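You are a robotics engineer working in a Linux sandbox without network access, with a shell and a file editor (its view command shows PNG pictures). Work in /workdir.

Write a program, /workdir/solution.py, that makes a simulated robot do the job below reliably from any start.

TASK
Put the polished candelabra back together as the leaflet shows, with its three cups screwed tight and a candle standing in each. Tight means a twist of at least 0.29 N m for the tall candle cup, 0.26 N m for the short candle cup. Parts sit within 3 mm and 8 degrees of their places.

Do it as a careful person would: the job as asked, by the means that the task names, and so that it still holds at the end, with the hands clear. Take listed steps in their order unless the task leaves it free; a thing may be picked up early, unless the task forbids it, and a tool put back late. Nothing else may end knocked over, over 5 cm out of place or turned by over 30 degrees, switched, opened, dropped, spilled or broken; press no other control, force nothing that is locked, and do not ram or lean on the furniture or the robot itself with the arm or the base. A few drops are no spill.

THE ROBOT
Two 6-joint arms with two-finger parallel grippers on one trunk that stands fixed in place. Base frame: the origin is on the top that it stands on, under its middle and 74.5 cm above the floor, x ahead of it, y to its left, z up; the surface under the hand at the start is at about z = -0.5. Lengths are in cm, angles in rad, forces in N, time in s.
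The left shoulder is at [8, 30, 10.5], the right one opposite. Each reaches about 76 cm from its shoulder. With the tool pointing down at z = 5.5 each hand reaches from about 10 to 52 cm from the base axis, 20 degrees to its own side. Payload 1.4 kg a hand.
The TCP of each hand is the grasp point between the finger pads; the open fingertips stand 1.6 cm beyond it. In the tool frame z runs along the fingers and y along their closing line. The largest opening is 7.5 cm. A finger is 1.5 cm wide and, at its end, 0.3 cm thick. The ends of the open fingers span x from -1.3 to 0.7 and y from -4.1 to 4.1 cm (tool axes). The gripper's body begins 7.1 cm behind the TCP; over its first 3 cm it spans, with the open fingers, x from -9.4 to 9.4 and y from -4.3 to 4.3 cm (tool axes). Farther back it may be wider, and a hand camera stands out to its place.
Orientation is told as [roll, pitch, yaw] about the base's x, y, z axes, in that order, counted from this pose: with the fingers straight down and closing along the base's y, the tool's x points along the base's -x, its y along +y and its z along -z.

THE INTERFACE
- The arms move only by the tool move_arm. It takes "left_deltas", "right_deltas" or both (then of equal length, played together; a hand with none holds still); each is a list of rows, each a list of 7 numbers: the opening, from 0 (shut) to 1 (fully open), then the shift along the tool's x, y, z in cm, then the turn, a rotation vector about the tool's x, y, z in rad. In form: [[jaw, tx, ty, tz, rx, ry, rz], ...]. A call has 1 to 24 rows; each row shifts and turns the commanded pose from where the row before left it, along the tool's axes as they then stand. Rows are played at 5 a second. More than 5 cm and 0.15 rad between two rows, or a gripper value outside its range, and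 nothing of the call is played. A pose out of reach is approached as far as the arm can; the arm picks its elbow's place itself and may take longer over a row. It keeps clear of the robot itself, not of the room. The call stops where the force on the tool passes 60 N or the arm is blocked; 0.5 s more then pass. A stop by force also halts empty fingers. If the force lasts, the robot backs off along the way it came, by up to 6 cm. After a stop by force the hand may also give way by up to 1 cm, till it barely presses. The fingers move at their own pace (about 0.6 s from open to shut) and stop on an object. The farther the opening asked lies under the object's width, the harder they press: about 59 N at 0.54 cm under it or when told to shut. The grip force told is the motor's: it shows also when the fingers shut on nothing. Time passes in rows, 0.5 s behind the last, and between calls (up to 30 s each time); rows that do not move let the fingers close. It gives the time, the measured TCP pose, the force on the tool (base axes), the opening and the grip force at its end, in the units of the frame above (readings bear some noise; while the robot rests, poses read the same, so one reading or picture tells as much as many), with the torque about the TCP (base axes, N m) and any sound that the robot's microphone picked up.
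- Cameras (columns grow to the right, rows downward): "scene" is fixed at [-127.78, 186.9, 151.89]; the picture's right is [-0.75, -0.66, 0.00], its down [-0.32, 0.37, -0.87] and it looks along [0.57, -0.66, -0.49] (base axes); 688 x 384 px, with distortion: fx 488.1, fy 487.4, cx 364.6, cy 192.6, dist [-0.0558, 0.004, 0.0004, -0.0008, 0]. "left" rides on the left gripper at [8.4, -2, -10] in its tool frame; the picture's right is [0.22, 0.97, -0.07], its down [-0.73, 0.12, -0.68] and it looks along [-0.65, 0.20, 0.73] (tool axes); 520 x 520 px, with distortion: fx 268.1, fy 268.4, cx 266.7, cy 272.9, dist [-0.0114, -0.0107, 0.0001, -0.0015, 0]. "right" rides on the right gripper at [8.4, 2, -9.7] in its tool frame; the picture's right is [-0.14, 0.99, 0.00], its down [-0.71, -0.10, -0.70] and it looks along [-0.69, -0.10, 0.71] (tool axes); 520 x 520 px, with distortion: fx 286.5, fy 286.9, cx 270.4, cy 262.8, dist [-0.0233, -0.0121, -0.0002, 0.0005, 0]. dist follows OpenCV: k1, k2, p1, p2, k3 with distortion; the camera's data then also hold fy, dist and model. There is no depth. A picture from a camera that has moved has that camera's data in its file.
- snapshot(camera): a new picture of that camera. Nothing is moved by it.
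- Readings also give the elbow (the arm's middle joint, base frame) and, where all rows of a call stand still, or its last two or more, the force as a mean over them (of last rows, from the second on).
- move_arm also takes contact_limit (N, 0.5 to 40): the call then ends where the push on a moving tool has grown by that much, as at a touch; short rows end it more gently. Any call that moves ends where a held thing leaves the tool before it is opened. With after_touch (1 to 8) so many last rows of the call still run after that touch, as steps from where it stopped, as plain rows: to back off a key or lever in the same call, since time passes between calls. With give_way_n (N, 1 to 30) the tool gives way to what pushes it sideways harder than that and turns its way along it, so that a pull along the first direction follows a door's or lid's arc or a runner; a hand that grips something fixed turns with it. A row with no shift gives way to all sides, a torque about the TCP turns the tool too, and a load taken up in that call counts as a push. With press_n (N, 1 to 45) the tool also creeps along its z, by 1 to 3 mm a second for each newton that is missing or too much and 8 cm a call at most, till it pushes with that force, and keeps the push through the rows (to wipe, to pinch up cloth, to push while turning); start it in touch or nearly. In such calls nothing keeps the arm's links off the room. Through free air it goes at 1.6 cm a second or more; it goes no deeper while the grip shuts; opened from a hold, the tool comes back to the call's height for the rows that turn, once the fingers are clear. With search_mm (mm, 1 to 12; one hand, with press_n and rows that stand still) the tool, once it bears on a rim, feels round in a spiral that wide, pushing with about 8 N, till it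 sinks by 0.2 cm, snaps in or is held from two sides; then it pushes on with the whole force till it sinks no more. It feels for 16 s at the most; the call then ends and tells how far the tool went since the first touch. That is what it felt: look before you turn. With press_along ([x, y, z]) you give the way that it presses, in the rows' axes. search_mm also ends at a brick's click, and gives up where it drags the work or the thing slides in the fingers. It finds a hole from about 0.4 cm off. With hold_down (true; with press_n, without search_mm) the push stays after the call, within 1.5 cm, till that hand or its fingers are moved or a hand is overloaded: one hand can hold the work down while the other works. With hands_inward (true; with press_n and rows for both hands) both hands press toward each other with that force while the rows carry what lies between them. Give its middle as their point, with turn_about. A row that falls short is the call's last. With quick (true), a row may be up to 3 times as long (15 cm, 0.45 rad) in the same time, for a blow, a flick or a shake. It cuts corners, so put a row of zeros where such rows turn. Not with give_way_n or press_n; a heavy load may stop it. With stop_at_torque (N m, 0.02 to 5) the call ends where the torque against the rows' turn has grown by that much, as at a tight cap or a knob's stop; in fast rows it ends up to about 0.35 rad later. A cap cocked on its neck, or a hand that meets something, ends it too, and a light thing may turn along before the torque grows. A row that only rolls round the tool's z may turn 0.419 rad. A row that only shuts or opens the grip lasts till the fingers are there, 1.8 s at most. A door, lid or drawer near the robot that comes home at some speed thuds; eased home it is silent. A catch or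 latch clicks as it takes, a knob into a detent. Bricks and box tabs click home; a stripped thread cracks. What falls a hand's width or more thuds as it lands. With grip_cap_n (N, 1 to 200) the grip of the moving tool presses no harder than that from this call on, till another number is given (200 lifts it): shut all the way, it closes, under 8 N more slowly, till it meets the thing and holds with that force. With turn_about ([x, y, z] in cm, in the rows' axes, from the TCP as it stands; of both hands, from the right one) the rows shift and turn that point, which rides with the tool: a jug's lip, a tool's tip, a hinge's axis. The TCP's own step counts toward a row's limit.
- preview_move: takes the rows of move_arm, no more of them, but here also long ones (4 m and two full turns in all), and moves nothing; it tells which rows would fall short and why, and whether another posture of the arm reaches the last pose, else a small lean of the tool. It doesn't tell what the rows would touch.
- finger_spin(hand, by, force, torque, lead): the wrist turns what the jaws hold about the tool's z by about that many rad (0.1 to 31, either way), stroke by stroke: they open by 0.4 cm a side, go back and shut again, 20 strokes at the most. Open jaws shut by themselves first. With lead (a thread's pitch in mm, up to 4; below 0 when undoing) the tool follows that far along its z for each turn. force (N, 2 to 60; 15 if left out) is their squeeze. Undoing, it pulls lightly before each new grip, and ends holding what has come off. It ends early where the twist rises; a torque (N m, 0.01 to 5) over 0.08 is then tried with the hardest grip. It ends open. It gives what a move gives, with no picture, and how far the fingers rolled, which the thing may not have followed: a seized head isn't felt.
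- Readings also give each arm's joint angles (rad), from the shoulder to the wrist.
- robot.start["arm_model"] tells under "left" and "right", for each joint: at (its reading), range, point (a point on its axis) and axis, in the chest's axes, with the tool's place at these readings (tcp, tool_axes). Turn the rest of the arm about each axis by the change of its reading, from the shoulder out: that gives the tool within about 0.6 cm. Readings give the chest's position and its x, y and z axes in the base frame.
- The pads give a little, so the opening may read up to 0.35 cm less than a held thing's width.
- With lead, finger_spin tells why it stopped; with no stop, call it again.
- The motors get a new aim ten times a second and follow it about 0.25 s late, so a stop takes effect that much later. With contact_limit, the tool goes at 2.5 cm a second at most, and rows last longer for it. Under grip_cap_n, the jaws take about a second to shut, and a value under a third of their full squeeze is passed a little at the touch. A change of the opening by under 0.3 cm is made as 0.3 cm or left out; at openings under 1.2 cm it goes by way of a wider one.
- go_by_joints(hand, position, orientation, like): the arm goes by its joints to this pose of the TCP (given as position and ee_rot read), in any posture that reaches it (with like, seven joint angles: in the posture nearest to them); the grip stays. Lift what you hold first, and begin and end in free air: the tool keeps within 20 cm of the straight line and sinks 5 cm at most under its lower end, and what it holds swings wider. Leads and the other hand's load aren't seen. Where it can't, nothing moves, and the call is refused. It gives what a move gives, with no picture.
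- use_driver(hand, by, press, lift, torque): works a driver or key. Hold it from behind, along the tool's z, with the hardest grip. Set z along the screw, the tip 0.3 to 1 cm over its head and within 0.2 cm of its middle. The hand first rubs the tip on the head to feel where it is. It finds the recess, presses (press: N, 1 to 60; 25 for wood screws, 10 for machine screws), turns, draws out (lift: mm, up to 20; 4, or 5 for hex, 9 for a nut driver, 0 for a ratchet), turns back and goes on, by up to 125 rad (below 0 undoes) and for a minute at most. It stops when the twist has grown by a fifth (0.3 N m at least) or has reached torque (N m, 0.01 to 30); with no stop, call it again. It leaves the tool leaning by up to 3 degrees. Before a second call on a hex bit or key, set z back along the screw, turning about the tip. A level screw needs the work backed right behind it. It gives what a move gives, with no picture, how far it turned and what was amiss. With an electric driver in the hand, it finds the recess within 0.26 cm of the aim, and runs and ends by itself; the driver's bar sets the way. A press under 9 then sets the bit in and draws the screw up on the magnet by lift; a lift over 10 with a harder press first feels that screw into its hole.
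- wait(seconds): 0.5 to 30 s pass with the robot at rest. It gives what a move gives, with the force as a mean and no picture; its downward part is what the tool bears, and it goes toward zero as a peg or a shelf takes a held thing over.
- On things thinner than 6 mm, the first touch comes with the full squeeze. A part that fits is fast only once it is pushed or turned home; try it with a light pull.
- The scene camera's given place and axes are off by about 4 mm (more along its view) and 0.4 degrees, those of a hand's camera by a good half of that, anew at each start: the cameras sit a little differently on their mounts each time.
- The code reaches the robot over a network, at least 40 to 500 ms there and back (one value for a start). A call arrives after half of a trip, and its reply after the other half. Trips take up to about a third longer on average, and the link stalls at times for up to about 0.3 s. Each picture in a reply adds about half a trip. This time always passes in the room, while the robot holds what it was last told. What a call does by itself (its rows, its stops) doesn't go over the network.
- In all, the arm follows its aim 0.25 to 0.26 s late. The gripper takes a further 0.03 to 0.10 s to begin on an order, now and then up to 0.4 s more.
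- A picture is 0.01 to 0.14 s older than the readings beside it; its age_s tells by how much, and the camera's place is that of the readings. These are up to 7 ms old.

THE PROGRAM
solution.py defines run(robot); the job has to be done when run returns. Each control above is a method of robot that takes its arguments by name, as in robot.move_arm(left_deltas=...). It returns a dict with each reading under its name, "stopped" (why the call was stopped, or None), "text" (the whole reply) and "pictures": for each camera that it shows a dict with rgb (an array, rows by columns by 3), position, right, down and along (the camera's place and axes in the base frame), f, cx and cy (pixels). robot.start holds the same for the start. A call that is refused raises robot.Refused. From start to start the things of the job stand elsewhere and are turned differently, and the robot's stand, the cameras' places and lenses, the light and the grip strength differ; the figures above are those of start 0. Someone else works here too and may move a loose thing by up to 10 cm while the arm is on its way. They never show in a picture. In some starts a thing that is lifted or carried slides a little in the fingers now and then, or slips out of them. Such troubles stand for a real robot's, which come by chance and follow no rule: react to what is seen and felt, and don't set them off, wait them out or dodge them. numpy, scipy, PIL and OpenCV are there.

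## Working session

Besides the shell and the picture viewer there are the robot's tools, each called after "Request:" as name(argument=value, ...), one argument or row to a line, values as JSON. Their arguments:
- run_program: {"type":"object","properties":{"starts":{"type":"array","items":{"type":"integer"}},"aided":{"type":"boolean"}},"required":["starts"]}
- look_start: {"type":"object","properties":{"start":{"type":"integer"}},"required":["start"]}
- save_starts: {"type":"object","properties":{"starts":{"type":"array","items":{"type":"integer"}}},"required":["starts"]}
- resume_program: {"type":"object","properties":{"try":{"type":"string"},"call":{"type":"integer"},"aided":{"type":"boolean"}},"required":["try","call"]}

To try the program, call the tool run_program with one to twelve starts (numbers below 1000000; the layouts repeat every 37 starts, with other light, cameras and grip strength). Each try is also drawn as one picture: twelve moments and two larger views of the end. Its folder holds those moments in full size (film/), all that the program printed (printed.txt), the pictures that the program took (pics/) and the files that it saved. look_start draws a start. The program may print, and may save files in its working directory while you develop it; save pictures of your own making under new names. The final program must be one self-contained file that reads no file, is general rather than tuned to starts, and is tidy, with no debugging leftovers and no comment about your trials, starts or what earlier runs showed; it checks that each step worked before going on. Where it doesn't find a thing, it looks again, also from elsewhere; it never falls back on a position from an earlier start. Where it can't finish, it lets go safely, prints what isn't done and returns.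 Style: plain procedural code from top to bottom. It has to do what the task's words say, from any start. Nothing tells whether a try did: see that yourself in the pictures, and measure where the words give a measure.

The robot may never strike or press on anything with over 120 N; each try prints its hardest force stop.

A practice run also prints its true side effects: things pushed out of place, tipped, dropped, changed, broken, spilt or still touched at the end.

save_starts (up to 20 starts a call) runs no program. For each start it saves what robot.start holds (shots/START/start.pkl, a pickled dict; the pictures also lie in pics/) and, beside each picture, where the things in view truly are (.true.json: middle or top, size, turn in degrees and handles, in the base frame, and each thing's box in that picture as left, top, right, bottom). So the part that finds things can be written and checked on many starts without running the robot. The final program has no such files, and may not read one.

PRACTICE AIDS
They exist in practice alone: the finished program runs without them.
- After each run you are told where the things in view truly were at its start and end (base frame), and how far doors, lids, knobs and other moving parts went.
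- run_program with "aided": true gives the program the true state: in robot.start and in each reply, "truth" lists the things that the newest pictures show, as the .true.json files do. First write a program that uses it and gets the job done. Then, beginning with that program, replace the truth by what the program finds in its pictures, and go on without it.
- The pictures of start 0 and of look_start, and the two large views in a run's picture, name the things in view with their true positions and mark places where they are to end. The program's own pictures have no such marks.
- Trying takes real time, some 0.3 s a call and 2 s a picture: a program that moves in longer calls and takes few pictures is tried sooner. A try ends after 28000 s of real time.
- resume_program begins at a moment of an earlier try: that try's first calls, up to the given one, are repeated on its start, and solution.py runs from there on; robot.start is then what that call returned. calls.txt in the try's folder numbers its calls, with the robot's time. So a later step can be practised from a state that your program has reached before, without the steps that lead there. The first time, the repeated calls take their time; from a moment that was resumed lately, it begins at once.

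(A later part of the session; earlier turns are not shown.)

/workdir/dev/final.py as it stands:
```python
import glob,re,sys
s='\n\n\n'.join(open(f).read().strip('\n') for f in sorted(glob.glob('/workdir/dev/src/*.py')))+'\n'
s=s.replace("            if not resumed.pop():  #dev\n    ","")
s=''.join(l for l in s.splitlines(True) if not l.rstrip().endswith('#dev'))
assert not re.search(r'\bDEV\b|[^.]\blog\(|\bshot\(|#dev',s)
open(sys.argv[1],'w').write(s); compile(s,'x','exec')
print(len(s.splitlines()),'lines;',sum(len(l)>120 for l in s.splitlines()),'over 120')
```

```bash
cd /workdir/dev; python3 final.py /tmp/final_solution.py; sed -n 1,520p /tmp/final_solution.py
```

```text
2079 lines; 0 over 120
"""Puts the candelabra together: stem, arm, tall cup, drip pans, short cups, candles.

Lengths are in cm and angles in rad. A pose is a pair (position, rotation matrix) in the base frame.
"""
from collections import Counter
from contextlib import suppress
from functools import cache
from itertools import islice

import cv2
import numpy as np
from scipy import ndimage
from scipy.sparse.csgraph import dijkstra
from scipy.spatial import ConvexHull
from scipy.spatial.distance import cdist
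from scipy.spatial.transform import Rotation


class Trouble(Exception):
    """A step did not go as planned."""


class NoWay(Trouble):
    """An arm has no free way to a pose, and has not moved."""


# ---------------------------------------------------------------- geometry

UP = np.array([0.0, 0.0, 1.0])
DOWN = np.diag([-1.0, 1.0, -1.0])


def norm(v):
    return np.linalg.norm(v, axis=-1)


def unit(v):
    v = np.asarray(v, float)
    return v / np.maximum(norm(v), 1e-9)[..., None]


def turn(vector):
    return Rotation.from_rotvec(vector).as_matrix()


def turn_vector(R):
    return Rotation.from_matrix(R).as_rotvec()


def about(axis, angle):
    """Rotations about the x (0), y (1) or z (2) axis."""
    angle = np.asarray(angle, float)
    R = np.zeros(angle.shape + (3, 3))
    j, k = (axis + 1) % 3, (axis + 2) % 3
    R[..., axis, axis] = 1
    R[..., j, j] = R[..., k, k] = np.cos(angle)
    R[..., k, j] = np.sin(angle)
    R[..., j, k] = -np.sin(angle)
    return R


def inverse(R):
    return np.swapaxes(R, -1, -2)


def angle_between(a, b):
    return np.arccos(np.clip((unit(a) * unit(b)).sum(-1), -1, 1))


def swing(a, b):
    """The shortest rotation that takes direction a to direction b."""
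    return turn(unit(np.cross(a, b) + [1e-12, 0, 0]) * angle_between(a, b))


def heading(v):
    return np.arctan2(v[..., 1], v[..., 0])


def wrap(angle, period=2 * np.pi):
    return (angle + period / 2) % period - period / 2


def grid(*axes):
    return [g.ravel() for g in np.meshgrid(*axes, indexing='ij')]


# ---------------------------------------------------------------- the arms

SIDE = {'left': 1.0, 'right': -1.0}
OTHER = {'left': 'right', 'right': 'left'}
UPPER_ARM, FOREARM, FOREARM_BEND, WRIST = 26.40, 25.226, 0.2403, 7.40
TCP_FROM_WRIST = np.array([4.40, 0.0, 16.63])
JOINT_LOW = np.array([-2.5, -1.536, 0.035, -1.536, -1.536, -2.059])
JOINT_HIGH = np.array([2.5, 2.059, 3.054, 1.536, 1.536, 2.059])

# What the readings miss, for each arm: six joint offsets, six joint flexes (per N m),
# the shift and turn of the camera on its bracket, and a shift and turn of the whole arm.
ERROR_MEAN = np.r_[np.zeros(6), np.radians([0, 0.04, 0.06, 0.22, 0.6, 0.1]), np.zeros(12)]
ERROR_SPREAD = np.r_[np.radians([3, 0.7, 0.7, 3, 3, 3, 0.01, 0.03, 0.05, 0.12, 0.25, 0.4]),
                     0.3, 0.25, 0.3, np.radians([0.25, 0.25, 0.25]), 1.5, 1.5, 1.5, np.radians([0.3, 0.3, 0.01])]
ERROR = {hand: ERROR_MEAN.copy() for hand in SIDE}
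MOUNT = {}


def shoulder(hand):
    return np.array([6.0, 30.0 * SIDE[hand], 10.5])


def mirrored(hand, q):
    """Joint angles of the right arm, for either arm."""
    s = -SIDE[hand]
    return np.asarray(q) * [s, 1, 1, 1, s, s]


def forward(hand, q):
    """Tool position, tool rotation and the places of the joints."""
    a = np.moveaxis(np.asarray(q, float), -1, 0)
    out = np.stack([np.cos(a[0]), np.sin(a[0]), 0 * a[0]], -1)
    pitch = a[1] + a[2] + a[3]
    joints = [shoulder(hand) + 2 * out]
    for length, lean in (UPPER_ARM, a[1]), (FOREARM, a[1] + a[2] - FOREARM_BEND), (WRIST, pitch):
        joints.append(joints[-1] + length * (np.sin(lean)[..., None] * out + np.cos(lean)[..., None] * UP))
    R = about(2, a[0]) @ about(1, pitch - np.pi) @ about(0, -a[4]) @ DOWN @ about(2, a[5])
    return joints[-1] + R @ TCP_FROM_WRIST, R, np.stack(joints, -2)


def backward(hand, p, R):
    """Joint angles for a tool pose; out of reach, the elbow comes out straight."""
    w = p - R @ TCP_FROM_WRIST - shoulder(hand)
    M = about(2, -heading(w)) @ R @ DOWN
    pitch = np.arctan2(M[..., 0, 2], M[..., 2, 2]) + np.pi
    r = norm(w[..., :2]) - 2 - WRIST * np.sin(pitch)
    z = w[..., 2] - WRIST * np.cos(pitch)
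    bend = np.arccos(np.clip((r * r + z * z - UPPER_ARM ** 2 - FOREARM ** 2) / (2 * UPPER_ARM * FOREARM), -1, 1))
    lean = np.arctan2(r, z) - np.arctan2(FOREARM * np.sin(bend), UPPER_ARM + FOREARM * np.cos(bend))
    elbow = bend + FOREARM_BEND
    return np.stack([heading(w), lean, elbow, pitch - lean - elbow, np.arcsin(np.clip(M[..., 1, 2], -1, 1)),
                     -np.arctan2(M[..., 1, 0], M[..., 1, 1])], -1)


def gravity_torques(hand, q):
    _, R, joints = forward(hand, q)
    j = np.moveaxis(joints, -2, 0)
    masses = [((j[0] + j[1]) / 2, 1.47), ((j[1] + j[2]) / 2, 0.98), (0.3 * j[2] + 0.7 * j[3], 0.47),
              (j[3] + R @ [0, 0, 2.0], 0.4), (j[3] + R @ [1.5, 0, 8.0], 0.75)]
    across = about(2, q[..., 0])[..., 1]
    axes = [across, across, across, (R @ about(2, -q[..., 5]))[..., 0], R[..., 2]]
    torques = np.zeros(q.shape)
    for k, axis in enumerate(axes):
        lever = sum((centre - j[min(k, 3)]) * mass for centre, mass in masses[k:])
        torques[..., k + 1] = 0.0981 * (lever[..., 0] * axis[..., 1] - lever[..., 1] * axis[..., 0])
    return torques


def joint_errors(hand, q, error):
    return error[:6] + error[6:12] * gravity_torques(hand, q)


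def link_angles(hand, p, R):
    """The angles at which the links truly stand with the tool at a pose."""
    lean = turn(ERROR[hand][21:])
    return backward(hand, (p - ERROR[hand][18:21] - shoulder(hand)) @ lean + shoulder(hand), lean.T @ R)


def motor_angles(hand, p, R):
    """What the motors have to read for the tool to be truly at a pose."""
    q = link_angles(hand, p, R)
    return q - joint_errors(hand, q - ERROR[hand][:6], ERROR[hand])


def true_pose(hand, q):
    p, R, _ = forward(hand, q + joint_errors(hand, q, ERROR[hand]))
    lean = turn(ERROR[hand][21:])
    return (p - shoulder(hand)) @ lean.T + shoulder(hand) + ERROR[hand][18:21], lean @ R


def joint_margin(hand, p, R):
    """How far the joints stay from their ends and from a straight elbow; below 0 out of reach."""
    q = link_angles(hand, p, R)
    both = np.stack([q, q - ERROR[hand][:6]])
    return np.minimum(np.minimum(both - JOINT_LOW, JOINT_HIGH - both).min(-1).min(0), (q[..., 2] - 0.55) / 2)


def camera_pose(hand, p, R, error):
    return p + R @ (MOUNT[hand][0] + error[12:15]), R @ turn(error[15:18]) @ MOUNT[hand][1]


def read_pose(reply, hand):
    R = Rotation.from_euler('xyz', reply[hand + '_ee_rot']).as_matrix() @ DOWN
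    return np.array(reply[hand + '_position'], float), R


# ---------------------------------------------------------------- pictures and calibration

def picture_axes(picture):
    return Rotation.from_matrix(np.c_[picture['right'], picture['down'], picture['along']]).as_matrix()


def note_mount(reply, hand):
    p, R = read_pose(reply, hand)
    picture = reply['pictures'][hand]
    MOUNT[hand] = R.T @ (picture['position'] - p), R.T @ picture_axes(picture)


def make_view(hand, picture, width):
    """A hand's picture without distortion, with the true poses of its camera and tool."""
    lens = np.array([[picture['f'], 0, picture['cx']], [0, picture.get('fy', picture['f']), picture['cy']], [0, 0, 1]])
    distortion, size = np.array(picture.get('dist', np.zeros(5)), float), picture['rgb'].shape[1::-1]
    K = cv2.getOptimalNewCameraMatrix(lens, distortion, size, 0)[0]
    maps = cv2.initUndistortRectifyMap(lens, distortion, None, K, size, cv2.CV_32FC1)
    R = picture_axes(picture) @ MOUNT[hand][1].T
    view = {'hand': hand, 'K': K, 'width': width, 'q': backward(hand, picture['position'] - R @ MOUNT[hand][0], R),
            'rgb': cv2.remap(np.ascontiguousarray(picture['rgb']), *maps, cv2.INTER_CUBIC,
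                             borderMode=cv2.BORDER_REPLICATE)}
    place_view(view, np.zeros(6))
    return view


def place_view(view, play):
    view['play'] = play
    view['tool'] = true_pose(view['hand'], view['q'] + play)
    view['p'], view['R'] = camera_pose(view['hand'], *view['tool'], ERROR[view['hand']])


def project(view, points):
    """Pixels and depths of points."""
    c = (points - view['p']) @ view['R'] @ view['K'].T
    return c[..., :2] / np.maximum(c[..., 2:], 0.3), c[..., 2]


def rays(view, pixels):
    """Directions of pixels, in the camera's axes."""
    return unit(np.c_[pixels, np.ones(len(pixels))] @ np.linalg.inv(view['K']).T)


def matched_rays(views):
    """For each two views that overlap: their numbers and the rays to the spots that both show."""
    sift = cv2.SIFT_create(contrastThreshold=0.012, nfeatures=2500)
    spots, looks, pairs = [], [], []
    for view in views:
        grey = cv2.cvtColor(view['rgb'], cv2.COLOR_RGB2GRAY)
        keys, look = sift.detectAndCompute(cv2.normalize(grey, None, 0, 255, cv2.NORM_MINMAX), None)
        spots.append(rays(view, np.array([key.pt for key in keys]) - 0.25))
        looks.append(np.sqrt(look / np.maximum(look.sum(1, keepdims=True), 1)))
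    for i, first in enumerate(views):
        for j, second in enumerate(views[:i]):
            alike = looks[i] @ looks[j].T
            own, partner = np.arange(len(alike)), alike.argmax(1)
            best, mutual = alike[own, partner], alike.argmax(0)[partner] == own
            alike[own, partner] = 0
            a, b = spots[i], spots[j][partner]
            miss = np.cross(a @ first['R'].T, b @ second['R'].T) @ unit(first['p'] - second['p'])
            keep = mutual & (1 - best < 0.65 * (1 - alike.max(1))) & (np.abs(miss) < 0.2) & (norm(a - b) > 0.02)
            if keep.sum() < 20:
                continue
            a, b = a[keep], b[keep]
            _, inliers = cv2.findEssentialMat(a[:, :2] / a[:, 2:], b[:, :2] / b[:, 2:], np.eye(3), cv2.RANSAC,
                                              0.999, 0.004)
            if inliers is not None and np.count_nonzero(inliers) >= 15:
                pairs.append((i, j, a[inliers[:, 0] > 0], b[inliers[:, 0] > 0]))
    return pairs


def camera_slopes(view, play):
    """How a view's camera shifts and turns with its arm's errors (24) and the play of its joints (6)."""
    hand = view['hand']
    q = view['q'] + play
    steps = np.vstack([np.zeros(6), 1e-5 * np.eye(6)])
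    p, R = camera_pose(hand, *true_pose(hand, q + steps), ERROR[hand])
    joints = np.c_[p[1:] - p[0], turn_vector(R[1:] @ R[0].T)].T / 1e-5
    return np.c_[joints, joints * gravity_torques(hand, q), np.kron(np.eye(2), view['tool'][1]),
                 np.eye(6, 3), np.c_[np.cross(np.eye(3), p[0] - shoulder(hand)), np.eye(3)].T], joints


def calibrate(views):
    """Finds the arms' errors that make the rays of matched spots meet. Gives the typical miss in rad."""
    pairs = matched_rays(views)
    n = len(views)
    mean = np.r_[ERROR_MEAN, ERROR_MEAN, np.zeros(6 * n)]
    trust = 1 / np.r_[ERROR_SPREAD, ERROR_SPREAD, np.tile(np.radians([0.06, 0.04, 0.04, 0.08, 0.1, 0.12]), n)] ** 2
    x = mean.copy()
    for step in range(26):
        ERROR['left'], ERROR['right'] = x[:24].copy(), x[24:48].copy()
        slopes = np.zeros((6 * n, len(x)))
        for k, view in enumerate(views):
            own, arm = slice(48 + 6 * k, 54 + 6 * k), slice(0, 24) if view['hand'] == 'left' else slice(24, 48)
            place_view(view, x[own])
            slopes[6 * k:6 * k + 6, arm], slopes[6 * k:6 * k + 6, own] = camera_slopes(view, x[own])
        H, g, misses = np.zeros((6 * n, 6 * n)), np.zeros(6 * n), [[1.0]]
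        for k, view in enumerate(views):
            # The fingertips are never far from where they are read; that ties the pictures to the base frame.
            J = np.c_[np.eye(3), np.cross(np.eye(3), view['tool'][0] - view['p']).T]
            H[6 * k:6 * k + 6, 6 * k:6 * k + 6] = J.T @ J
            g[6 * k:6 * k + 6] = J.T @ (view['tool'][0] - forward(view['hand'], view['q'])[0])
        tolerance = max(0.0012, 0.06 * 0.75 ** step)
        for i, j, a, b in pairs:
            a, b, t = a @ views[i]['R'].T, b @ views[j]['R'].T, views[i]['p'] - views[j]['p']
            ab, bt, ta = np.cross(a, b), np.cross(b, t), np.cross(t, a)
            size = np.hypot(norm(bt), norm(ta))
            miss = ab @ t / size
            grow = (miss / size)[:, None]
            shift = ab - grow * (np.cross(a, ta) + np.cross(bt, b))
            J = np.c_[shift, np.cross(a, bt) - grow * (a @ t)[:, None] * ta,
                      -shift, np.cross(b, ta) + grow * (b @ t)[:, None] * bt] / size[:, None]
            weight = min(1.0, 60 / len(miss)) / (tolerance ** 2 + miss ** 2)
            index = np.r_[6 * i:6 * i + 6, 6 * j:6 * j + 6]
            H[np.ix_(index, index)] += J.T @ (J * weight[:, None])
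            g[index] += J.T @ (weight * miss)
            misses.append(np.abs(miss))
        x -= np.linalg.solve(slopes.T @ H @ slopes + np.diag(trust), slopes.T @ g + trust * (x - mean))
    return np.median(np.concatenate(misses))


# ---------------------------------------------------------------- shapes
# A shape is a union of convex pieces. A thing is a shape with a place 'p', a rotation 'R' and a 'size'.

BRASS, RED, STEEL, DARK, WAX, WOOD, PAPER = range(7)


def circle(radius, z, x=0.0, sides=32):
    a = np.arange(sides) * 2 * np.pi / sides
    radius *= 2 / (1 + np.cos(np.pi / sides))
    return np.c_[x + radius * np.cos(a), radius * np.sin(a), np.full(sides, z)]


def rectangle(half_x, half_y, z):
    return np.array([[half_x, half_y, z], [-half_x, half_y, z], [-half_x, -half_y, z], [half_x, -half_y, z]])


def block(low, high, material):
    return [(np.array(grid(*zip(low, high)), float).T, material)]


def lathe(profile, material, x=0.0):
    """The convex pieces of a turned part, from its (radius, height) pairs."""
    runs = [[profile[0]]]
    for before, (r, z), after in zip(profile, profile[1:], profile[2:] + [None]):
        runs[-1].append((r, z))
        if after and (r - before[0]) * (after[1] - z) < (z - before[1]) * (after[0] - r):
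            runs.append([(r, z)])
    return [(np.vstack([circle(r, z, x) for r, z in run]), material) for run in runs if run[-1][1] > run[0][1]]


def tube(path, radius, material):
    pieces = []
    for a, b in zip(np.array(path[:-1], float), np.array(path[1:], float)):
        ring = circle(radius, 0, sides=16) @ swing(UP, b - a).T
        pieces.append((np.vstack([ring + a, ring + b]), material))
    return pieces


def make_shape(pieces, marks=(), spacing=0.22):
    """Face planes for casting rays, and points along the edges for outlines.

    Marks are level loops on top faces or on the underside, such as holes, each with the material that lies around it.
    """
    planes, edges = [], []
    for corners, material in pieces:
        hull = ConvexHull(corners)
        faces = hull.equations
        planes.append(np.unique(faces.round(4), axis=0))
        for i, k in zip(*np.nonzero(hull.neighbors > np.arange(len(faces))[:, None])):
            j = hull.neighbors[i, k]
            if faces[i, :3] @ faces[j, :3] < 0.99999:
                a, b = corners[np.delete(hull.simplices[i], k)]
                edges.append((a, b, faces[i], faces[j], faces[i, :3] + faces[j, :3], material, 0))
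    for loop, material in marks:
        for a, b in zip(loop, np.roll(loop, -1, 0)):
            edges.append((a, b, [0, 0, 1 if a[2] else -1, -a[2] - 1], [0, 0, 0, -1], np.cross(UP, b - a), material, 1))
    rows = []
    for a, b, *rest in edges:
        count = max(1, round(norm(b - a) / spacing))
        rows += [np.hstack([a + (b - a) * (k + 0.5) / count, (b - a) / count, *rest]) for k in range(count)]
    rows = np.array(rows)
    corners = np.vstack([corners for corners, _ in pieces + list(marks)])
    middle = (corners.min(0) + corners.max(0)) / 2
    return {'planes': np.vstack(planes), 'starts': np.cumsum([0] + [len(p) for p in planes[:-1]]),
            'materials': np.array([material for _, material in pieces]),
            'middle': middle, 'half': corners.max(0) - middle, 'radius': norm(corners - middle).max(),
            'points': rows[:, :3], 'steps': rows[:, 3:6], 'faces': rows[:, 6:14].reshape(-1, 2, 4),
            'outward': unit(rows[:, 14:17]), 'material': rows[:, 17].astype(int), 'mark': rows[:, 18] > 0}


def make_thing(kind, p, R, size=1.0):
    return {'kind': kind, 'p': np.array(p, float), 'R': np.array(R, float), 'size': size}


def to_world(thing, points):
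    return thing['p'] + thing['size'] * np.asarray(points, float) @ thing['R'].T


def to_local(thing, points):
    return (points - thing['p']) @ thing['R'] / thing['size']


def middle_of(thing):
    return to_world(thing, SHAPES[thing['kind']]['middle'])


BOARD_HALF, BOARD_THICKNESS = (33.45, 16.25), 0.85
RACK = (16.1, 7.5, 0.0), (32.6, 11.4, 2.35)
PROFILES = {
    'stem': [(1.52, 0), (1.52, 0.45), (1.15, 0.8), (1.62, 1.45), (1.78, 2.05), (1.6, 2.85), (1.2, 3.9), (1.0, 4.9),
             (1.42, 5.35), (1.42, 5.72)],
    'tall cup': [(1.22, 0), (1.22, 0.5), (0.82, 0.95), (0.82, 1.9), (2.36, 2.52), (2.36, 2.76), (1.42, 2.85),
                 (1.42, 4.9), (1.52, 4.97), (1.52, 5.2)],
    'short cup': [(1.03, 0), (1.03, 0.35), (0.75, 0.6), (0.75, 1.15), (1.25, 1.5), (1.42, 1.9), (1.42, 3.5),
                  (1.52, 3.57), (1.52, 3.8)],
    'pan': [(1.66, 0), (2.5, 0.58), (2.5, 1.14)],
}
PAN_BORE, PAN_FLOOR = 2.22, 0.29
BORES = {'stem': [(0.72, 5.72), (0.72, 0)], 'tall cup': [(1.12, 5.2)], 'short cup': [(1.12, 3.8)],
         'pan': [(PAN_BORE, 1.14), (0.3, PAN_FLOOR), (0.3, 0), (1.66, 0)]}
SHAPES = {kind: make_shape(lathe(PROFILES[kind], BRASS), [(circle(*ring), BRASS) for ring in rings])
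          for kind, rings in BORES.items()}
BANDS = [0, 2.8, 3.8, 4.9, 5.88, 7.02, 7.97, 8.93, 9.85]
SHAPES['candle'] = make_shape([lathe([(1, BANDS[k]), (1, BANDS[k + 1])], RED if k % 2 else WAX)[0] for k in range(8)]
                              + lathe([(1, 9.85), (0.4, 11.48)], WAX))
SHAPES['board'] = make_shape(block(*RACK, WOOD), [(rectangle(32.33, 15.09, 0.13), WOOD)], spacing=1.0)

COLLAR_TOP, SQUARE_TOP, ROD_TOP = 3.08, 9.7, 11.18
SHAPES['foot'] = make_shape(
    block((-5.3, -5.3, 0), (5.3, 5.3, 1.38), DARK)
    + lathe([(4.45, 1.38), (4.45, 1.72), (3.23, 2.47), (1.78, 2.77), (1.78, COLLAR_TOP)], BRASS)
    + block((-0.47, -0.47, COLLAR_TOP), (0.47, 0.47, SQUARE_TOP), STEEL)
    + lathe([(0.37, SQUARE_TOP), (0.37, ROD_TOP)], STEEL))

HUB_HALF, HUB_TOP, STUD_X, STUD_TOP = 1.35, 1.12, 8.4, 2.49
SCROLL = np.array([[x, 1.6 * np.sin(2 * np.pi * (x - 1.15) / 6.4), 0.55]
                   for x in (1.3, 2, 2.5, 3, 3.5, 5.2, 5.7, 6.2, 6.7, 7.4)])
SHAPES['arm'] = make_shape(
    block((-HUB_HALF, -HUB_HALF, 0), (HUB_HALF, HUB_HALF, HUB_TOP), BRASS)
    + [piece for s in (1, -1) for piece in tube(SCROLL * [s, s, 1], 0.41, BRASS)
       + lathe([(1.1, 0), (1.41, 0.45), (1.41, HUB_TOP)], BRASS, s * STUD_X)
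       + lathe([(0.24, HUB_TOP), (0.24, STUD_TOP)], STEEL, s * STUD_X)],
    [(rectangle(0.525, 0.525, HUB_TOP), BRASS)])

SHAPES['ground'] = make_shape(
    block((-33.45, -16.25, -9), (33.45, 16.25, 0), WOOD) + block((-99, -99, -30), (99, 99, -BOARD_THICKNESS), WOOD),
    spacing=50)
SHAPES['leaflet'] = make_shape(
    [(np.array([[x, y, z] for x in (-21, 21) for y, z in ((0, 0.45), (15.0, 26.6), (19.3, 0))]), PAPER)], spacing=1.0)

# The hands keep out of these zones beside the board, where other things lie and stand.
SHAPES['fence'] = make_shape(block((42, -32, -1), (80, 3, 6.5), WOOD) + block((-99, -60, -1), (-58, 60, 30), WOOD)
                             + block((-99, -60, 30), (-64, 60, 60), WOOD), spacing=50)

# The robot's own stand and hands.
SHAPES['mast'] = make_shape(
    lathe([(5.6, 0), (5.4, 7), (3.7, 8), (3.3, 12)], DARK) + tube([(0, 0, 10), (-4, 0, 45)], 2.2, DARK), spacing=50)
SHAPES['plate'] = make_shape(block((-3.75, -11, 0), (3.75, 11, 1.1), DARK), spacing=0.5)
SHAPES['plinth'] = make_shape(block((-3.75, -11, -2), (3.75, 11, 5.3), DARK), spacing=50)
SHAPES['column'] = make_shape(tube([(0, 0, 0), (0, 0, 12)], 4.3, DARK), spacing=50)
FINGERTIP = np.array([[0.7, 0, 1.5], [-0.5, 0, 1.5], [0.7, 0.3, 1.5], [-0.5, 0.3, 1.5], [0.7, 0.8, -1.2],
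                      [-3.0, 0.7, -1.2], [0.7, 0.2, -6.0], [0.7, 1.2, -6.0], [-7.5, 0.2, -6.0], [-7.5, 1.2, -6.0]])
FINGER_BACK = np.array([[0.7, 0.1, -1.2], [0.7, 0.8, -1.2], [-2.5, 0.5, -1.2], [0.7, 2.4, -5.2], [0.7, 2.4, -7.3],
                        [0.7, 0.3, -7.3], [-4.0, 2.4, -7.3], [-4.0, 0.3, -7.3]])
SHAPES['finger'] = make_shape(
    [(FINGERTIP, DARK), (FINGER_BACK, DARK)] + block((-9.4, 0.2, -6.0), (-5.0, 1.4, -4.5), DARK), spacing=3)
SHAPES['palm'] = make_shape(
    block((-9.4, -4.4, -10), (0.9, 4.4, -6.3), DARK) + tube([(-4.4, 0, -10), (-4.4, 0, -20)], 3.6, DARK)
    + tube([(-2, 0, -11.5), (9, 0, -11.5)], 1.5, DARK), spacing=3)


# ---------------------------------------------------------------- fitting shapes to pictures

WHITE, WOOD_YELLOW = {}, {}
RANDOM = np.random.default_rng(0)


def leeway(sideways, upward, lean=1e-4, yaw=1e-4, size=1e-4):
    """How far a fit may move a thing."""
    return np.array([sideways, sideways, upward, lean, lean, yaw, size])


def hand_things(p, R, width):
    """A hand, as things that hide others."""
    fingers = [make_thing('finger', p + R[:, 1] * s * width / 2, R * [1, s, 1]) for s in (1, -1)]
    return [make_thing('palm', p, R)] + fingers


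def cast(origin, directions, things):
    """How far rays go till they meet one of the things, and the material there (-1 for none)."""
    distance, material = np.full(len(directions), np.inf), np.full(len(directions), -1)
    for thing in things:
        shape = SHAPES[thing['kind']]
        o, d = to_local(thing, origin), directions @ thing['R']
        near = np.nonzero(norm(np.cross(d, shape['middle'] - o)) < shape['radius'])[0]
        if len(near) == 0:
            continue
        slope = (shape['planes'][:, :3] @ d[near].T).astype(np.float32) + 1e-12
        t = -(shape['planes'] @ np.r_[o, 1]).astype(np.float32)[:, None] / slope
        enter = np.maximum.reduceat(np.where(slope < 0, t, 0), shape['starts'])
        leave = np.minimum.reduceat(np.where(slope > 0, t, np.inf), shape['starts'])
        met = enter < leave
        if thing['kind'] == 'pan':
            # Rays go on into a pan's hollow.
            spots = o + enter[0][:, None] * d[near]
            enter = np.where((norm(spots[:, :2]) < PAN_BORE) & (spots[:, 2] > 1), leave - 0.3, enter)
        enter = np.where(met, enter * thing['size'], np.inf)
        closer = enter.min(0) < distance[near]
        distance[near[closer]] = enter.min(0)[closer]
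        material[near[closer]] = shape['materials'][enter.argmin(0)[closer]]
    return distance, material


def sample(image, pixels):
    flat = pixels.reshape(-1, 2).astype(np.float32)
    padded = np.resize(flat, (len(flat) // 1000 + 1, 1000, 2))
    values = cv2.remap(image, padded, None, cv2.INTER_LINEAR)
    values = values.reshape((-1,) + image.shape[2:])[:len(flat)]
    return values.reshape(pixels.shape[:-1] + image.shape[2:]).astype(np.float32)


def tints(view):
    """How yellow and how red each pixel is."""
    r, g, b = cv2.split((cv2.GaussianBlur(view['rgb'].astype(np.float32), (0, 0), 0.6) + 4) / WHITE[view['hand']])
    return np.log((r + g) / (2 * b)), np.log(r / g)
```

```bash
sed -n 520,1040p /tmp/final_solution.py
```

```text
def ramp(values, low, high):
    return np.clip((values - low) / (high - low), 0, 1)


def mark_open(view, things):
    """Notes where none of the things hides the picture."""
    rows, columns = view['rgb'].shape[:2]
    v, u = np.mgrid[4:rows:8, 4:columns:8]
    directions = rays(view, np.c_[u.ravel(), v.ravel()]) @ view['R'].T
    hidden = cast(view['p'], directions, things)[1].reshape(u.shape) >= 0
    view['open'] = (cv2.resize(hidden.astype(np.float32), (columns, rows)) == 0).astype(np.uint8)


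def mark_colours(view):
    """Notes where the picture surely shows brass, and how much it looks like brass and like the candles' red."""
    yellow, red = tints(view)
    wood = WOOD_YELLOW[view['hand']]
    red -= 0.55 * np.minimum(yellow, 1.05)
    # Blur pales the edges of the thin bands, so less will do next to a clear red.
    band = ramp(red + 0.2 * ramp(cv2.dilate(red, np.ones((7, 7))), 0.05, 0.25), 0.15, 0.4)
    brass = ramp(yellow, wood + 0.06, wood + 0.26) * (1 - band)
    brassy = 0.6 * brass + 0.4 * ramp(yellow, 0.3 * wood, wood + 0.06) * (1 - band)
    for name, share in ('brass', brass), ('red', band), ('hues', np.dstack([brassy, band])):
        view[name] = (255 * share).astype(np.uint8)


def part_outline(view, thing, others, around):
    """The points of a thing's outline that a view shows, with their normals and the contrast in hue across them."""
    shape = SHAPES[thing['kind']]
    facing = shape['faces'] @ np.r_[to_local(thing, view['p']), 1] > 0
    index = np.nonzero(facing[:, 0] != facing[:, 1])[0]
    points = to_world(thing, shape['points'][index])
    pixels, depth = project(view, points)
    inside = (depth > 2) & (pixels > 6).all(1) & (pixels < np.array(view['rgb'].shape[1::-1]) - 7).all(1)
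    if around is not None:
        inside &= norm(points - around[0]) < around[1]
    index, points, pixels = index[inside], points[inside], pixels[inside]
    along = project(view, points + shape['steps'][index] @ thing['R'].T)[0] - pixels
    outward = project(view, points + 0.05 * shape['outward'][index] @ thing['R'].T)[0] - pixels
    normals = unit(along[:, ::-1] * [1, -1])
    normals *= np.where((normals * outward).sum(1) < 0, -1, 1)[:, None]
    distance, behind = cast(view['p'], rays(view, pixels + 0.8 * normals) @ view['R'].T, others + view['hands'])
    material, mark = shape['material'][index], shape['mark'][index]
    seen = (distance > norm(points - view['p']) - 0.25 * (1 + mark)) & (mark | (behind != material))
    contrast = ~mark[:, None] * (1.0 * np.equal.outer(material, [BRASS, RED]) - np.equal.outer(behind, [BRASS, RED]))
    contrast /= np.maximum(np.abs(contrast).sum(1, keepdims=True), 1)
    return {'points': points[seen], 'pixels': pixels[seen], 'normals': normals[seen], 'contrast': contrast[seen],
            'length': np.minimum(norm(along[seen]), 5)}


def load_of(thing):
    """The things that ride on a thing; its 'load' holds them in its own frame."""
    return [dict(part, p=to_world(thing, part['p']), R=thing['R'] @ part['R']) for part in thing.get('load', ())]


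def outline(view, thing, others, around=None):
    """The outline of a thing together with its load."""
    parts = [thing] + load_of(thing)
    edges = [part_outline(view, part, parts + others, around) for part in parts]
    return {key: np.concatenate([edge[key] for edge in edges]) for key in edges[0]}


def edge_scores(view, edge, reach):
    """How much the picture looks like the thing's edge at steps across its outline."""
    offsets = np.arange(-reach - 2.5, reach + 2.6, 0.5)
    pixels = edge['pixels'][:, None] + offsets[:, None] * edge['normals'][:, None]
    colour = sample(view['rgb'], pixels)
    change = norm(colour[:, 6:-4] - colour[:, 4:-6])
    hue = ndimage.uniform_filter1d((sample(view['hues'], pixels) / 255 * edge['contrast'][:, None]).sum(2), 3, axis=1)
    change *= np.where(edge['contrast'].any(1)[:, None], 0.25 + 0.75 * np.clip(hue[:, 1:-9] - hue[:, 9:-1], 0, 1), 1)
    return offsets[5:-5], (change / (change.max(1, keepdims=True) + 5)) ** 2


def fit(thing, views, others, spread, reaches=(8, 4, 3), around=None, prior=None):
    """Moves a thing till its outline lies on the views' edges."""
    start, thing = prior or thing, dict(thing)
    trust = 1 / np.asarray(spread, float) ** 2
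    for reach in reaches:
        pivot = middle_of(thing)
        slopes, scores, weights = [], [], []
        for view in views:
            edge = outline(view, thing, list(others), around)
            if len(edge['points']) < 5:
                continue
            offsets, score = edge_scores(view, edge, reach)
            moved = project(view, edge['points'][:, None] + 1e-3 * np.eye(3))[0] - edge['pixels'][:, None]
            push, lever = (moved * edge['normals'][:, None]).sum(2) / 1e-3, edge['points'] - pivot
            slopes.append(np.c_[push, np.cross(lever, push), (lever * push).sum(1)])
            scores.append(score)
            weights.append(edge['length'] / 5)
        if not slopes:
            break
        J, scores, weights = np.vstack(slopes), np.vstack(scores), np.concatenate(weights)
        gone = np.r_[pivot - middle_of(start), turn_vector(thing['R'] @ start['R'].T),
                     thing['size'] / start['size'] - 1]
        x = np.zeros(7)
        for blur in np.geomspace(reach / 1.5, max(0.8, reach / 5), 8):
            pull = scores * np.exp(-0.5 * ((offsets - (J @ x)[:, None]) / blur) ** 2)
            mass = pull.sum(1) + 1e-9
            w = weights * mass / (mass + 1) / blur ** 2
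            x = np.linalg.solve(J.T @ (J * w[:, None]) + np.diag(trust),
                                J.T @ (w * (pull @ offsets) / mass) - trust * gone)
        R, growth = turn(x[3:6]), 1 + x[6]
        thing.update(p=pivot + x[:3] + growth * R @ (thing['p'] - pivot), R=R @ thing['R'], size=growth * thing['size'])
    return thing


def likeness(thing, views, others=()):
    """The share of a thing's outline that the views bear out."""
    found, total = 0.0, 10.0
    for view in views:
        edge = outline(view, thing, list(others))
        if len(edge['points']) >= 5:
            offsets, scores = edge_scores(view, edge, 5)
            sharp = ramp(scores[:, np.abs(offsets) <= 1].max(1), 0.15, 0.65)
            inside, outside = (sample(view['hues'], edge['pixels'] + k * edge['normals']) / 255 for k in (-1.5, 3))
            contrast = ramp((edge['contrast'] * (inside - outside)).sum(1), 0.1, 0.5)
            agree = np.where(edge['contrast'].any(1), (sharp + contrast) / 2, sharp)
            found += edge['length'] @ agree
            total += edge['length'].sum()
    return found / total


def pinpoint(thing, views, others, point, radius, reaches):
    """Fits a thing's place around a point in each view alone, so that no view's depth counts.

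    Gives the thing where the lines of sight come closest, and the shifts of the cameras that would make them meet.
    """
    sights = unit(point - np.array([view['p'] for view in views]))
    across = np.eye(3) - sights[:, :, None] * sights[:, None]
    spread = leeway(0.02 * reaches[0], 0.02 * reaches[0])
    seen = [A @ (fit(thing, [view], others, spread, reaches, (point, radius))['p'] - thing['p'])
            for A, view in zip(across, views)]
    shift = np.linalg.solve(across.sum(0) + 0.02 * np.eye(3), np.sum(seen, 0))
    return dict(thing, p=thing['p'] + shift), across @ shift - seen


def find_again(thing, views, others, spread, good=0.7):
    """Fits a thing that may have slid or turned a little. Gives it with its likeness."""
    best = fit(thing, views, others, spread, (10, 6, 3, 2))
    rating = likeness(best, views, others)
    for _ in range(16 if rating < good else 0):
        change = RANDOM.normal(size=7) * spread
        pivot, R = middle_of(thing), turn(change[3:6])
        guess = dict(thing, p=pivot + change[:3] + R @ (thing['p'] - pivot), R=R @ thing['R'])
        other = fit(guess, views, others, spread, (12, 8, 5, 3, 2), prior=thing)
        if likeness(other, views, others) > rating + 0.06:
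            best, rating = other, likeness(other, views, others)
    return best, rating


# ---------------------------------------------------------------- finding things

def seen_values(view, image, points):
    """An image's values at points in the room; nan where the view does not show them."""
    pixels, depth = project(view, points)
    return np.where((depth > 2) & (sample(view['open'], pixels) > 0), sample(image, pixels), np.nan)


def mean_seen(views, images, points, doubt=0.01):
    total, count = np.zeros(points.shape[:-1]), np.zeros(points.shape[:-1])
    for view, image in zip(views, images):
        values = seen_values(view, image, points)
        total += np.nan_to_num(values)
        count += np.isfinite(values)
    return total / (count + doubt)


def find_board(views):
    """Finds the green board, and from it the colours in which each camera shows grey and wood."""
    for hand in SIDE:
        own = [view for view in views if view['hand'] == hand]
        grey = np.median([view['rgb'][view['open'] == 0].mean(0) + 4 for view in own], 0)
        WHITE[hand] = (grey / grey[1]).astype(np.float32)
    yellows = [tints(view)[0] for view in views]
    x, y = np.mgrid[5:62:0.5, -80:90:0.5]
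    top = np.stack([x, y, 0 * x + 0.3], -1)
    green = mean_seen(views, [(tints(view)[1] < -0.04).astype(np.uint8) for view in views], top) > 0.5
    labels, _ = ndimage.label(ndimage.binary_opening(green, iterations=2))
    mat = labels == np.bincount(labels.ravel())[1:].argmax() + 1
    centre, sides, angle = cv2.minAreaRect(np.c_[x[mat], y[mat]].astype(np.float32))
    yaw = wrap(np.radians(angle) + (np.pi / 2 if sides[0] > sides[1] else 0), np.pi) - np.pi / 2
    board = make_thing('board', [*centre, 0.3], about(2, yaw), max(sides) / 64.2)
    along, across, _ = np.moveaxis(to_local(board, top), -1, 0)
    table = ((np.abs(along) > 35) | (across < -18)) & (np.abs(along) < 43) & (across < 14) & (x > 11)
    for hand in SIDE:
        WOOD_YELLOW[hand] = np.nanpercentile([seen_values(view, yellow, top[table])
                                              for view, yellow in zip(views, yellows) if view['hand'] == hand], 65)
    for view in views:
        mark_colours(view)
    board = fit(board, views, [], leeway(2, 2, 0.05, 0.1, 0.05), (10, 6, 3))
    if likeness(board, views) < 0.6:
        raise Trouble('the board is not to be seen')
    return board


def level_frame(board, views):
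    """Turns the calibrated frame about the board's middle till the board lies level in it."""
    R = swing(board['R'][:, 2], UP)
    for hand, error in ERROR.items():
        error[18:21] = R @ (shoulder(hand) + error[18:21] - board['p']) + board['p'] - shoulder(hand)
        error[21:] = turn_vector(R @ turn(error[21:]))
    for view in views:
        place_view(view, view['play'])
    board['R'] = R @ board['R']


def find_leaflet(views, board):
    tries = [make_thing('leaflet', to_world(board, [x, BOARD_HALF[1] + 2.2, -BOARD_THICKNESS]), board['R'])
             for x in range(-18, 19, 2)]
    return max((fit(guess, views, [], leeway(1, 0.02, yaw=0.02), (10, 5, 3)) for guess in tries),
               key=lambda leaflet: likeness(leaflet, views))


# How far the axis of each kind leans when it rests on a level surface.
RESTS = {'stem': (0, 96, 180), 'tall cup': (0, 66, 110, 180), 'short cup': (0, 82, 180), 'pan': (0, 180),
         'arm': (0, 139), 'candle': (0, 90), 'foot': (0,)}
CELL = 0.4


def resting_turns(kind):
    if kind == 'arm':
        return [about(2, yaw) @ about(0, np.radians(lean)) for lean in RESTS[kind]
                for yaw in np.radians(np.arange(0, 360 if lean else 180, 4))]
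    if kind == 'foot':
        return list(about(2, np.arange(4) * np.pi / 8))
    return [about(2, yaw) @ about(1, np.radians(lean)) for lean in RESTS[kind]
            for yaw in np.radians(np.arange(0, 360 if lean % 180 else 1, 11.25 if kind == 'candle' else 22.5))]


def resting(kind, R, spot, size):
    """A thing that rests with its middle over a spot."""
    shape = SHAPES[kind]
    return make_thing(kind, spot - size * np.r_[(R @ shape['middle'])[:2], (shape['points'] @ R[2]).min()], R, size)


@cache
def body_and_halo(kind):
    """Points inside a shape, and points just around it."""
    shape = SHAPES[kind]
    points = shape['middle'] + (shape['half'] + 1) * np.random.default_rng(0).uniform(-1, 1, (6000, 3))
    distance = distance_to([make_thing(kind, [0, 0, 0], np.eye(3))], points)
    if kind == 'foot':
        distance[(np.abs(points[:, 2] - 2.2) > 0.9) & (distance < 0)] = 0.5
    return points[distance < -0.1][:80], points[(distance > 0.3) & (distance < 0.9)][:120]


def nearest_views(views, point, count=5):
    showing = [view for view in views if np.isfinite(seen_values(view, view['open'], point[None]))[0]]
    return sorted(showing, key=lambda view: norm(view['p'] - point))[:count]


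def cell_place(cells):
    return [-14, THINGS['board']['p'][1] - 74, THINGS['board']['p'][2] - 3 * CELL] + CELL * cells


def colour_votes(views, colour):
    """For cells over the table and around the candelabra: the share of the views that show a colour there."""
    votes = np.zeros((225, 330, 52), np.float32)
    floor = cell_place(np.moveaxis(np.mgrid[:225, :330, :1], 0, -1))[:, :, 0]
    along, across, _ = np.moveaxis(to_local(THINGS['board'], floor), -1, 0)
    table = (floor[..., 0] > -3) & (floor[..., 0] < 66) & (np.abs(along - 8) < 55) & (np.abs(across) < 37)
    table &= distance_to([THINGS['leaflet'], THINGS['fence']], floor + 2 * UP) > 0.3
    over_foot = norm((floor - THINGS['foot']['p'])[..., :2]) < 13
    tallest = 29 if colour == 'red' else 19
    for level in range(votes.shape[2]):
        where = table if level < tallest else over_foot
        cells = floor[where] + level * CELL * UP
        votes[where, level] = mean_seen(views, [view[colour] for view in views], cells, 0.5) / 255
    return votes


def guesses(kind, votes):
    """Resting poses, best first, at which a kind of thing would fill the cells that show its colour."""
    board = THINGS['board']
    thick = ndimage.binary_dilation(ndimage.uniform_filter(votes[..., :19], 2).max(2) > 0.3, iterations=2)
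    cells = np.argwhere(thick[28:-28, 28:-28]) + 28
    beyond = (np.abs(to_local(board, cell_place(np.c_[cells, 0 * cells[:, 0]]))[:, :2]) - BOARD_HALF).max(1)
    on_table, on_board = cells[beyond > -0.5], cells[beyond < 2]
    cells = np.vstack([np.insert(on_table, 2, 1, axis=1), np.insert(on_board, 2, 3, axis=1)])
    if len(cells) == 0:
        return
    things = [resting(kind, R, np.zeros(3), board['size']) for R in resting_turns(kind)]
    strides = np.array(votes.strides) // votes.itemsize
    starts = (cells @ strides)[:, None]
    fill = np.array([[votes.take(starts + np.rint(to_world(thing, points) / CELL).astype(int) @ strides).mean(1)
                      for points in body_and_halo(kind)] for thing in things])
    rating = fill[:, 0] - fill[:, 1]
    while rating.max() > 0.1:
        near = norm(cells[:, :2] - cells[rating.max(0).argmax(), :2]) * CELL < 2.2
        best = np.argsort(-rating[:, near].max(1))[:3]
        for k in {0, *best, np.argmin([thing['R'][:2, 2] @ things[best[0]]['R'][:2, 2] for thing in things])}:
            yield dict(things[k], p=things[k]['p'] + cell_place(cells[near][rating[k, near].argmax()]))
        rating[:, near] = 0


def strays(kind, votes, views, others, places):
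    """Judged poses, turned any way, at the places that show most of a thing's colour."""
    shape, size = SHAPES[kind], THINGS['board']['size']
    fill = ndimage.uniform_filter(votes ** 2, 5)
    turns = [about(2, 2 * np.pi * k / count) @ about(1, lean)
             for lean, count in zip(np.linspace(0, np.pi, 5), (1, 7, 12, 7, 1)) for k in range(count)]
    for _ in range(places):
        cell = np.array(np.unravel_index(fill.argmax(), fill.shape))
        fill[tuple(slice(max(k - 7, 0), k + 8) for k in cell)] = 0
        tries = [(0, make_thing(kind, cell_place(cell) - size * R @ shape['middle'], R, size)) for R in turns]
        for count in len(turns), 6, 2:
            tries = [judged(guess, views, others, leeway(1.5, 1.5, 0.5, 0.5)) for _, guess in tries[:count]]
            tries.sort(key=worth)
        yield tries[0]


def judged(guess, views, others, spread=None):
    """A guess fitted to the views, with a rating that counts against unlikely ways to rest."""
    nearest = nearest_views(views, middle_of(guess))
    if spread is None:
        spread = leeway(1, 0.3, 0.4 if abs(guess['R'][2, 2]) < 0.9 else 0.015, 0.4)
    thing = fit(guess, nearest, others, spread, (7, 4, 2))
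    points = to_world(thing, SHAPES[thing['kind']]['points'][::5])
    sunk = -distance_to([THINGS['ground']], points).min()
    afloat = distance_to([THINGS['ground']] + others, points).min()
    lean = np.degrees(angle_between(thing['R'][:, 2], UP))
    askew = min(abs(lean - rest) - (7 if rest % 180 else 3) for rest in RESTS[thing['kind']])
    top_heavy = lean > 127 and thing['kind'] != 'pan'
    odd = 0.15 * top_heavy + 0.1 * ramp(askew, 0, 8) + 0.5 * max(sunk - 0.4, afloat - 0.5, 0)
    return likeness(thing, nearest, others) - odd, thing


def either_way_round(candidate, views, others):
    """A judged thing, or if it lies and fits better so, the same moved lengthwise or turned end for end."""
    thing = candidate[1]
    if abs(thing['R'][2, 2]) > 0.9:
        return candidate
    tries = [dict(thing, R=R, p=middle_of(thing) + R @ (shift * UP - thing['size'] * SHAPES[thing['kind']]['middle']))
             for R in (thing['R'], about(2, np.pi) @ thing['R']) for shift in range(-2, 3)]
    return min([candidate] + [judged(guess, views, others) for guess in tries], key=worth)


def overlap(a, b):
    return distance_to([a], to_world(b, body_and_halo(b['kind'])[0])).min() < -0.15


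def worth(candidate):
    """Sorts judged things, best first. The thin arm never rates as high as the others."""
    return -candidate[0] - 0.2 * (candidate[1]['kind'] == 'arm')


def find_things(views, kinds, known, likely=()):
    """Finds things of the listed kinds: at their likely places, else resting on the table, else lying anyhow."""
    found, missing = [], list(kinds)
    candidates = [judged(guess, views, known) for guess in likely if guess['kind'] in kinds]
    for search, least in ('likely', 0.6), ('resting', 0.73), ('anyhow', 0.45):
        votes = {}
        for view in views if missing else ():
            mark_open(view, view['hands'] + known + found)
        for kind in sorted(set(missing)) if search != 'likely' else ():
            colour = 'red' if kind == 'candle' else 'brass'
            if colour not in votes:
                votes[colour] = colour_votes(views, colour)
            if search == 'resting':
                best = islice(guesses(kind, votes[colour]), 5 * len(missing) + 15)
                candidates += [judged(guess, views, known + found) for guess in best]
            elif kind not in ('arm', 'foot'):
                candidates += strays(kind, votes[colour], views, known + found, min(len(missing) + 3, 7))
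        for rating, thing in sorted(candidates, key=worth):
            if rating > 0.45 and -worth((rating, thing)) > least and thing['kind'] in missing and not any(
                    overlap(thing, other) or overlap(other, thing) for other in found):
                rating, thing = either_way_round((rating, thing), views, known + found)
                found.append(thing)
                missing.remove(thing['kind'])
    for view in views:
        mark_open(view, view['hands'])
    return found


# ---------------------------------------------------------------- keeping clear

THINGS = {}
HELD = {hand: None for hand in SIDE}
ARM = {hand: {} for hand in SIDE}
PARK = [-0.15, -0.4, 1.2, 1.0, 0, 0]
SHUNNED = []

# The robot keeps its hands, as they are read, out of these.
STAND = [make_thing('plinth', shoulder(hand) * [1, 1, 0], np.eye(3)) for hand in SIDE]
STAND.append(make_thing('mast', [0, 0, 0], np.eye(3)))

# Balls (x, y, z, radius) that fill a finger, from its pad outward, and the rest of the hand, in the tool's axes.
FINGER_BALLS = np.array([
    [0.4, 0.15, 1.3, 0.3], [-0.3, 0.15, 1.3, 0.3], [0.4, 0.2, 0.6, 0.3], [-0.3, 0.2, 0.6, 0.3], [-1.0, 0.2, 0.6, 0.3],
    [0.35, 0.3, -0.2, 0.35], [-0.7, 0.3, -0.2, 0.35], [-1.7, 0.3, -0.2, 0.35], [0.3, 0.4, -1.2, 0.45],
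    [-1.2, 0.4, -1.2, 0.45], [-2.6, 0.4, -1.2, 0.45], [0.1, 0.65, -2.4, 0.65], [-1.8, 0.6, -2.4, 0.6],
    [-3.7, 0.5, -2.4, 0.5], [-0.2, 0.95, -3.7, 0.95], [-2.6, 0.8, -3.7, 0.8], [-4.9, 0.6, -3.8, 0.6],
    [-0.4, 1.2, -5.4, 1.2], [-3.0, 1.2, -5.4, 1.2], [-6.2, 0.8, -5.0, 0.9], [-8.5, 0.8, -5.5, 1.0]])
HAND_BALLS = np.array([[x, y, -8.4, 2.2] for x in (-7.4, -4.3, -1.2) for y in (-2.7, 0, 2.7)]
                      + [[-4.4, 0, -12.5, 3.6], [-4.4, 0, -16.6, 3.8], [2.5, 0, -11.5, 2.0], [5.5, 0, -11.5, 2.0]])


def all_but(*names):
    return [thing for name, thing in THINGS.items() if name not in names + ('ground',)]


def hand_balls(hand, width, held=None):
    finger = FINGER_BALLS + [0, width / 2, 0, 0]
    balls = [finger, finger * [1, -1, 1, 1], HAND_BALLS, [[*(MOUNT[hand][0] - 1.3 * MOUNT[hand][1][:, 2]), 2.1]]]
    if held:
        points = SHAPES[held['kind']]['points']
        balls.append(np.c_[to_world(held, points[np.linspace(0, len(points) - 1, 60).astype(int)]), np.zeros(60)])
    return np.vstack(balls)


def link_balls(hand, q):
    """Middles and radii of balls that fill an arm from the shoulder to the wrist."""
    _, R, joints = forward(hand, q)
    j = np.moveaxis(joints + ERROR[hand][18:21], -2, 0)
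    motor = -(R @ about(2, -q[..., 5]))[..., 0]
    middles = [j[k] + (j[k + 1] - j[k]) * t for k in (0, 1) for t in (0, 0.2, 0.4, 0.6, 0.8)]
    middles += [j[2], j[3] + 3.5 * motor, j[3] + 6.5 * motor]
    return np.stack(middles, -2), np.array([4.8, 4.1, 3.8, 3.8, 4.6, 6.5, 5.5, 4.6, 4.1, 3.9, 4.4, 3.3, 3.3])


def arm_balls(hand, p, R):
    balls = hand_balls(hand, ARM[hand]['width'], HELD[hand])
    return np.vstack([np.c_[p + balls[:, :3] @ R.T, balls[:, 3]], np.c_[link_balls(hand, link_angles(hand, p, R))]])


def distance_to(things, points, radii=0.0):
    """How far balls are from the nearest of the things; negative inside."""
    flat, radii = points.reshape(-1, 3), np.broadcast_to(radii, points.shape[:-1]).ravel()
    distance = np.full(len(flat), 99.0)
    for thing in things:
        shape = SHAPES[thing['kind']]
        local = to_local(thing, flat)
        outside = norm(np.maximum(np.abs(local - shape['middle']) - shape['half'], 0))
        near = np.nonzero(outside < radii + 4)[0]
        for some in np.array_split(near, len(near) // 4000 + 1):
            heights = shape['planes'].astype(np.float32) @ np.c_[local[some], np.ones(len(some))].T.astype(np.float32)
            outside[some] = np.min([piece.max(0) for piece in np.split(heights, shape['starts'][1:])], 0)
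        distance = np.minimum(distance, outside * thing['size'])
    return (distance - radii).reshape(points.shape[:-1])


def clearance(hand, p, R, width, held=None, ignore=(), low=False):
    """How far an arm stays, at tool poses, from everything, and from the poses that the other arm has claimed.

    With low, the fingertips may come right down to a surface.
    """
    if not 0 < len(p) <= 150:
        return np.concatenate([[]] + [clearance(hand, p[k:k + 150], R[k:k + 150], width, held, ignore, low)
                                      for k in range(0, len(p), 150)])
    balls = hand_balls(hand, width, held)
    links, link_radii = link_balls(hand, link_angles(hand, p, R))
    middles = np.concatenate([p[:, None] + balls[:, :3] @ inverse(R), links[:, 3:]], 1)
    radii = np.broadcast_to(np.r_[balls[:, 3], link_radii[3:]], middles.shape[:2])
    gaps = distance_to([THINGS['ground']], middles, radii)
    if low:
        gaps = np.where(radii < 0.4, 10 * gaps + 1.1, gaps)
    things = [THINGS[name] for name in THINGS.keys() - {'ground', *ignore}]
    things += [dict(THINGS[side + ' plate'], kind='plinth') for side in SIDE]
    gaps = np.minimum(gaps, distance_to(things, middles, radii))
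    other = ARM[OTHER[hand]]
    others = np.vstack([arm_balls(OTHER[hand], *pose) for pose in [(other['p'], other['R'])] + other['claims']])
    near = cdist(middles.reshape(-1, 3), others[::-4, :3]).min(1).reshape(gaps.shape) < 22
    apart = (cdist(middles[near], others[:, :3]) - others[:, 3]).min(1, initial=99)
    gaps[near] = np.minimum(gaps[near], apart - radii[near] - 0.7)
    own = (norm(middles[:, 30:len(balls), None] - links[:, None, :9]) - link_radii[:9]).min(2) - balls[30:, 3]
    read_p, read_R, joints = forward(hand, motor_angles(hand, p, R))
    barred = distance_to(STAND, read_p[:, None] + balls[:, :3] @ inverse(read_R), balls[:, 3])
    # With its wrist over the shoulder an arm would swing round.
    outboard = norm((joints[:, 3] - shoulder(hand))[:, :2]) - 6
    return np.c_[gaps, own, barred, outboard].min(1)


def joint_line(hand, start, goal, step=4.8, step_turn=0.145):
    """Joint angles along a line, so that the tool's steps fit into rows."""
    count = 1
    while True:
        q = np.linspace(start, goal, count + 1)
        p, R, _ = forward(hand, q)
        shifts, turns = np.diff(p, axis=0), turn_vector(R[1:] @ inverse(R[:-1]))
        excess = max(norm(shifts).max() / step, norm(turns).max() / step_turn)
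        if excess <= 1:
            return q[1:]
        count = max(count + 1, int(count * excess))


def plan_way(hand, start, goal, width):
    """Motor angles by way of which an arm gets to a goal well clear of everything."""
    def gaps(q):
        return clearance(hand, *true_pose(hand, q), width, HELD[hand])

    ends = np.array([start, goal])
    end_gaps = gaps(ends)
    corners = np.array([start, goal, mirrored(hand, PARK)])
    p, R, _ = forward(hand, ends)
    for wanted, count in (2.5, 0), (2.5, 50), (1.5, 120), (0.8, 150):
        drawn_back = p + RANDOM.normal(size=(count // 5, 2, 3)) * 4 + 4 * (UP - R[..., 2])
        retreats = backward(hand, drawn_back, R).reshape(-1, 6)
        nodes = RANDOM.dirichlet([0.5, 0.5, 0.4], count) @ corners
        nodes += RANDOM.normal(size=(count, 6)) * RANDOM.uniform(0, 0.4, (count, 1))
        nodes[:, 1:4] -= RANDOM.uniform(0, 1, (count, 1)) * [0.3, 0.15, 0.1]
        nodes = np.vstack([corners[2:], retreats, nodes])
        nodes = np.clip(nodes, JOINT_LOW + [0.1, 0.1, 0.6, 0.1, 0.15, 0.05], JOINT_HIGH - 0.1)
        nodes = np.vstack([ends, nodes[(gaps(nodes) > wanted + 1) & (count > 0)]])
        cost = cdist(nodes, nodes, 'minkowski', w=[3, 3, 3, 1, 1, 1]) + 0.3
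        checked = set()
        for _ in range(count + 1):
            before = dijkstra(cost, indices=1, return_predecessors=True)[1]
            way = [0]
            while way[-1] not in (1, -9999):
                way.append(before[way[-1]])
            if way[-1] != 1:
                break
            for i, j in zip(way, way[1:]):
                if (i, j) not in checked:
                    q = joint_line(hand, nodes[i], nodes[j], 1.5, 0.1)
                    needed = np.minimum(wanted, (end_gaps - 0.2 + 6 * cdist(q, ends)).min(1))
                    if (gaps(q) < needed).any():
                        cost[i, j] = cost[j, i] = np.inf
                        break
```

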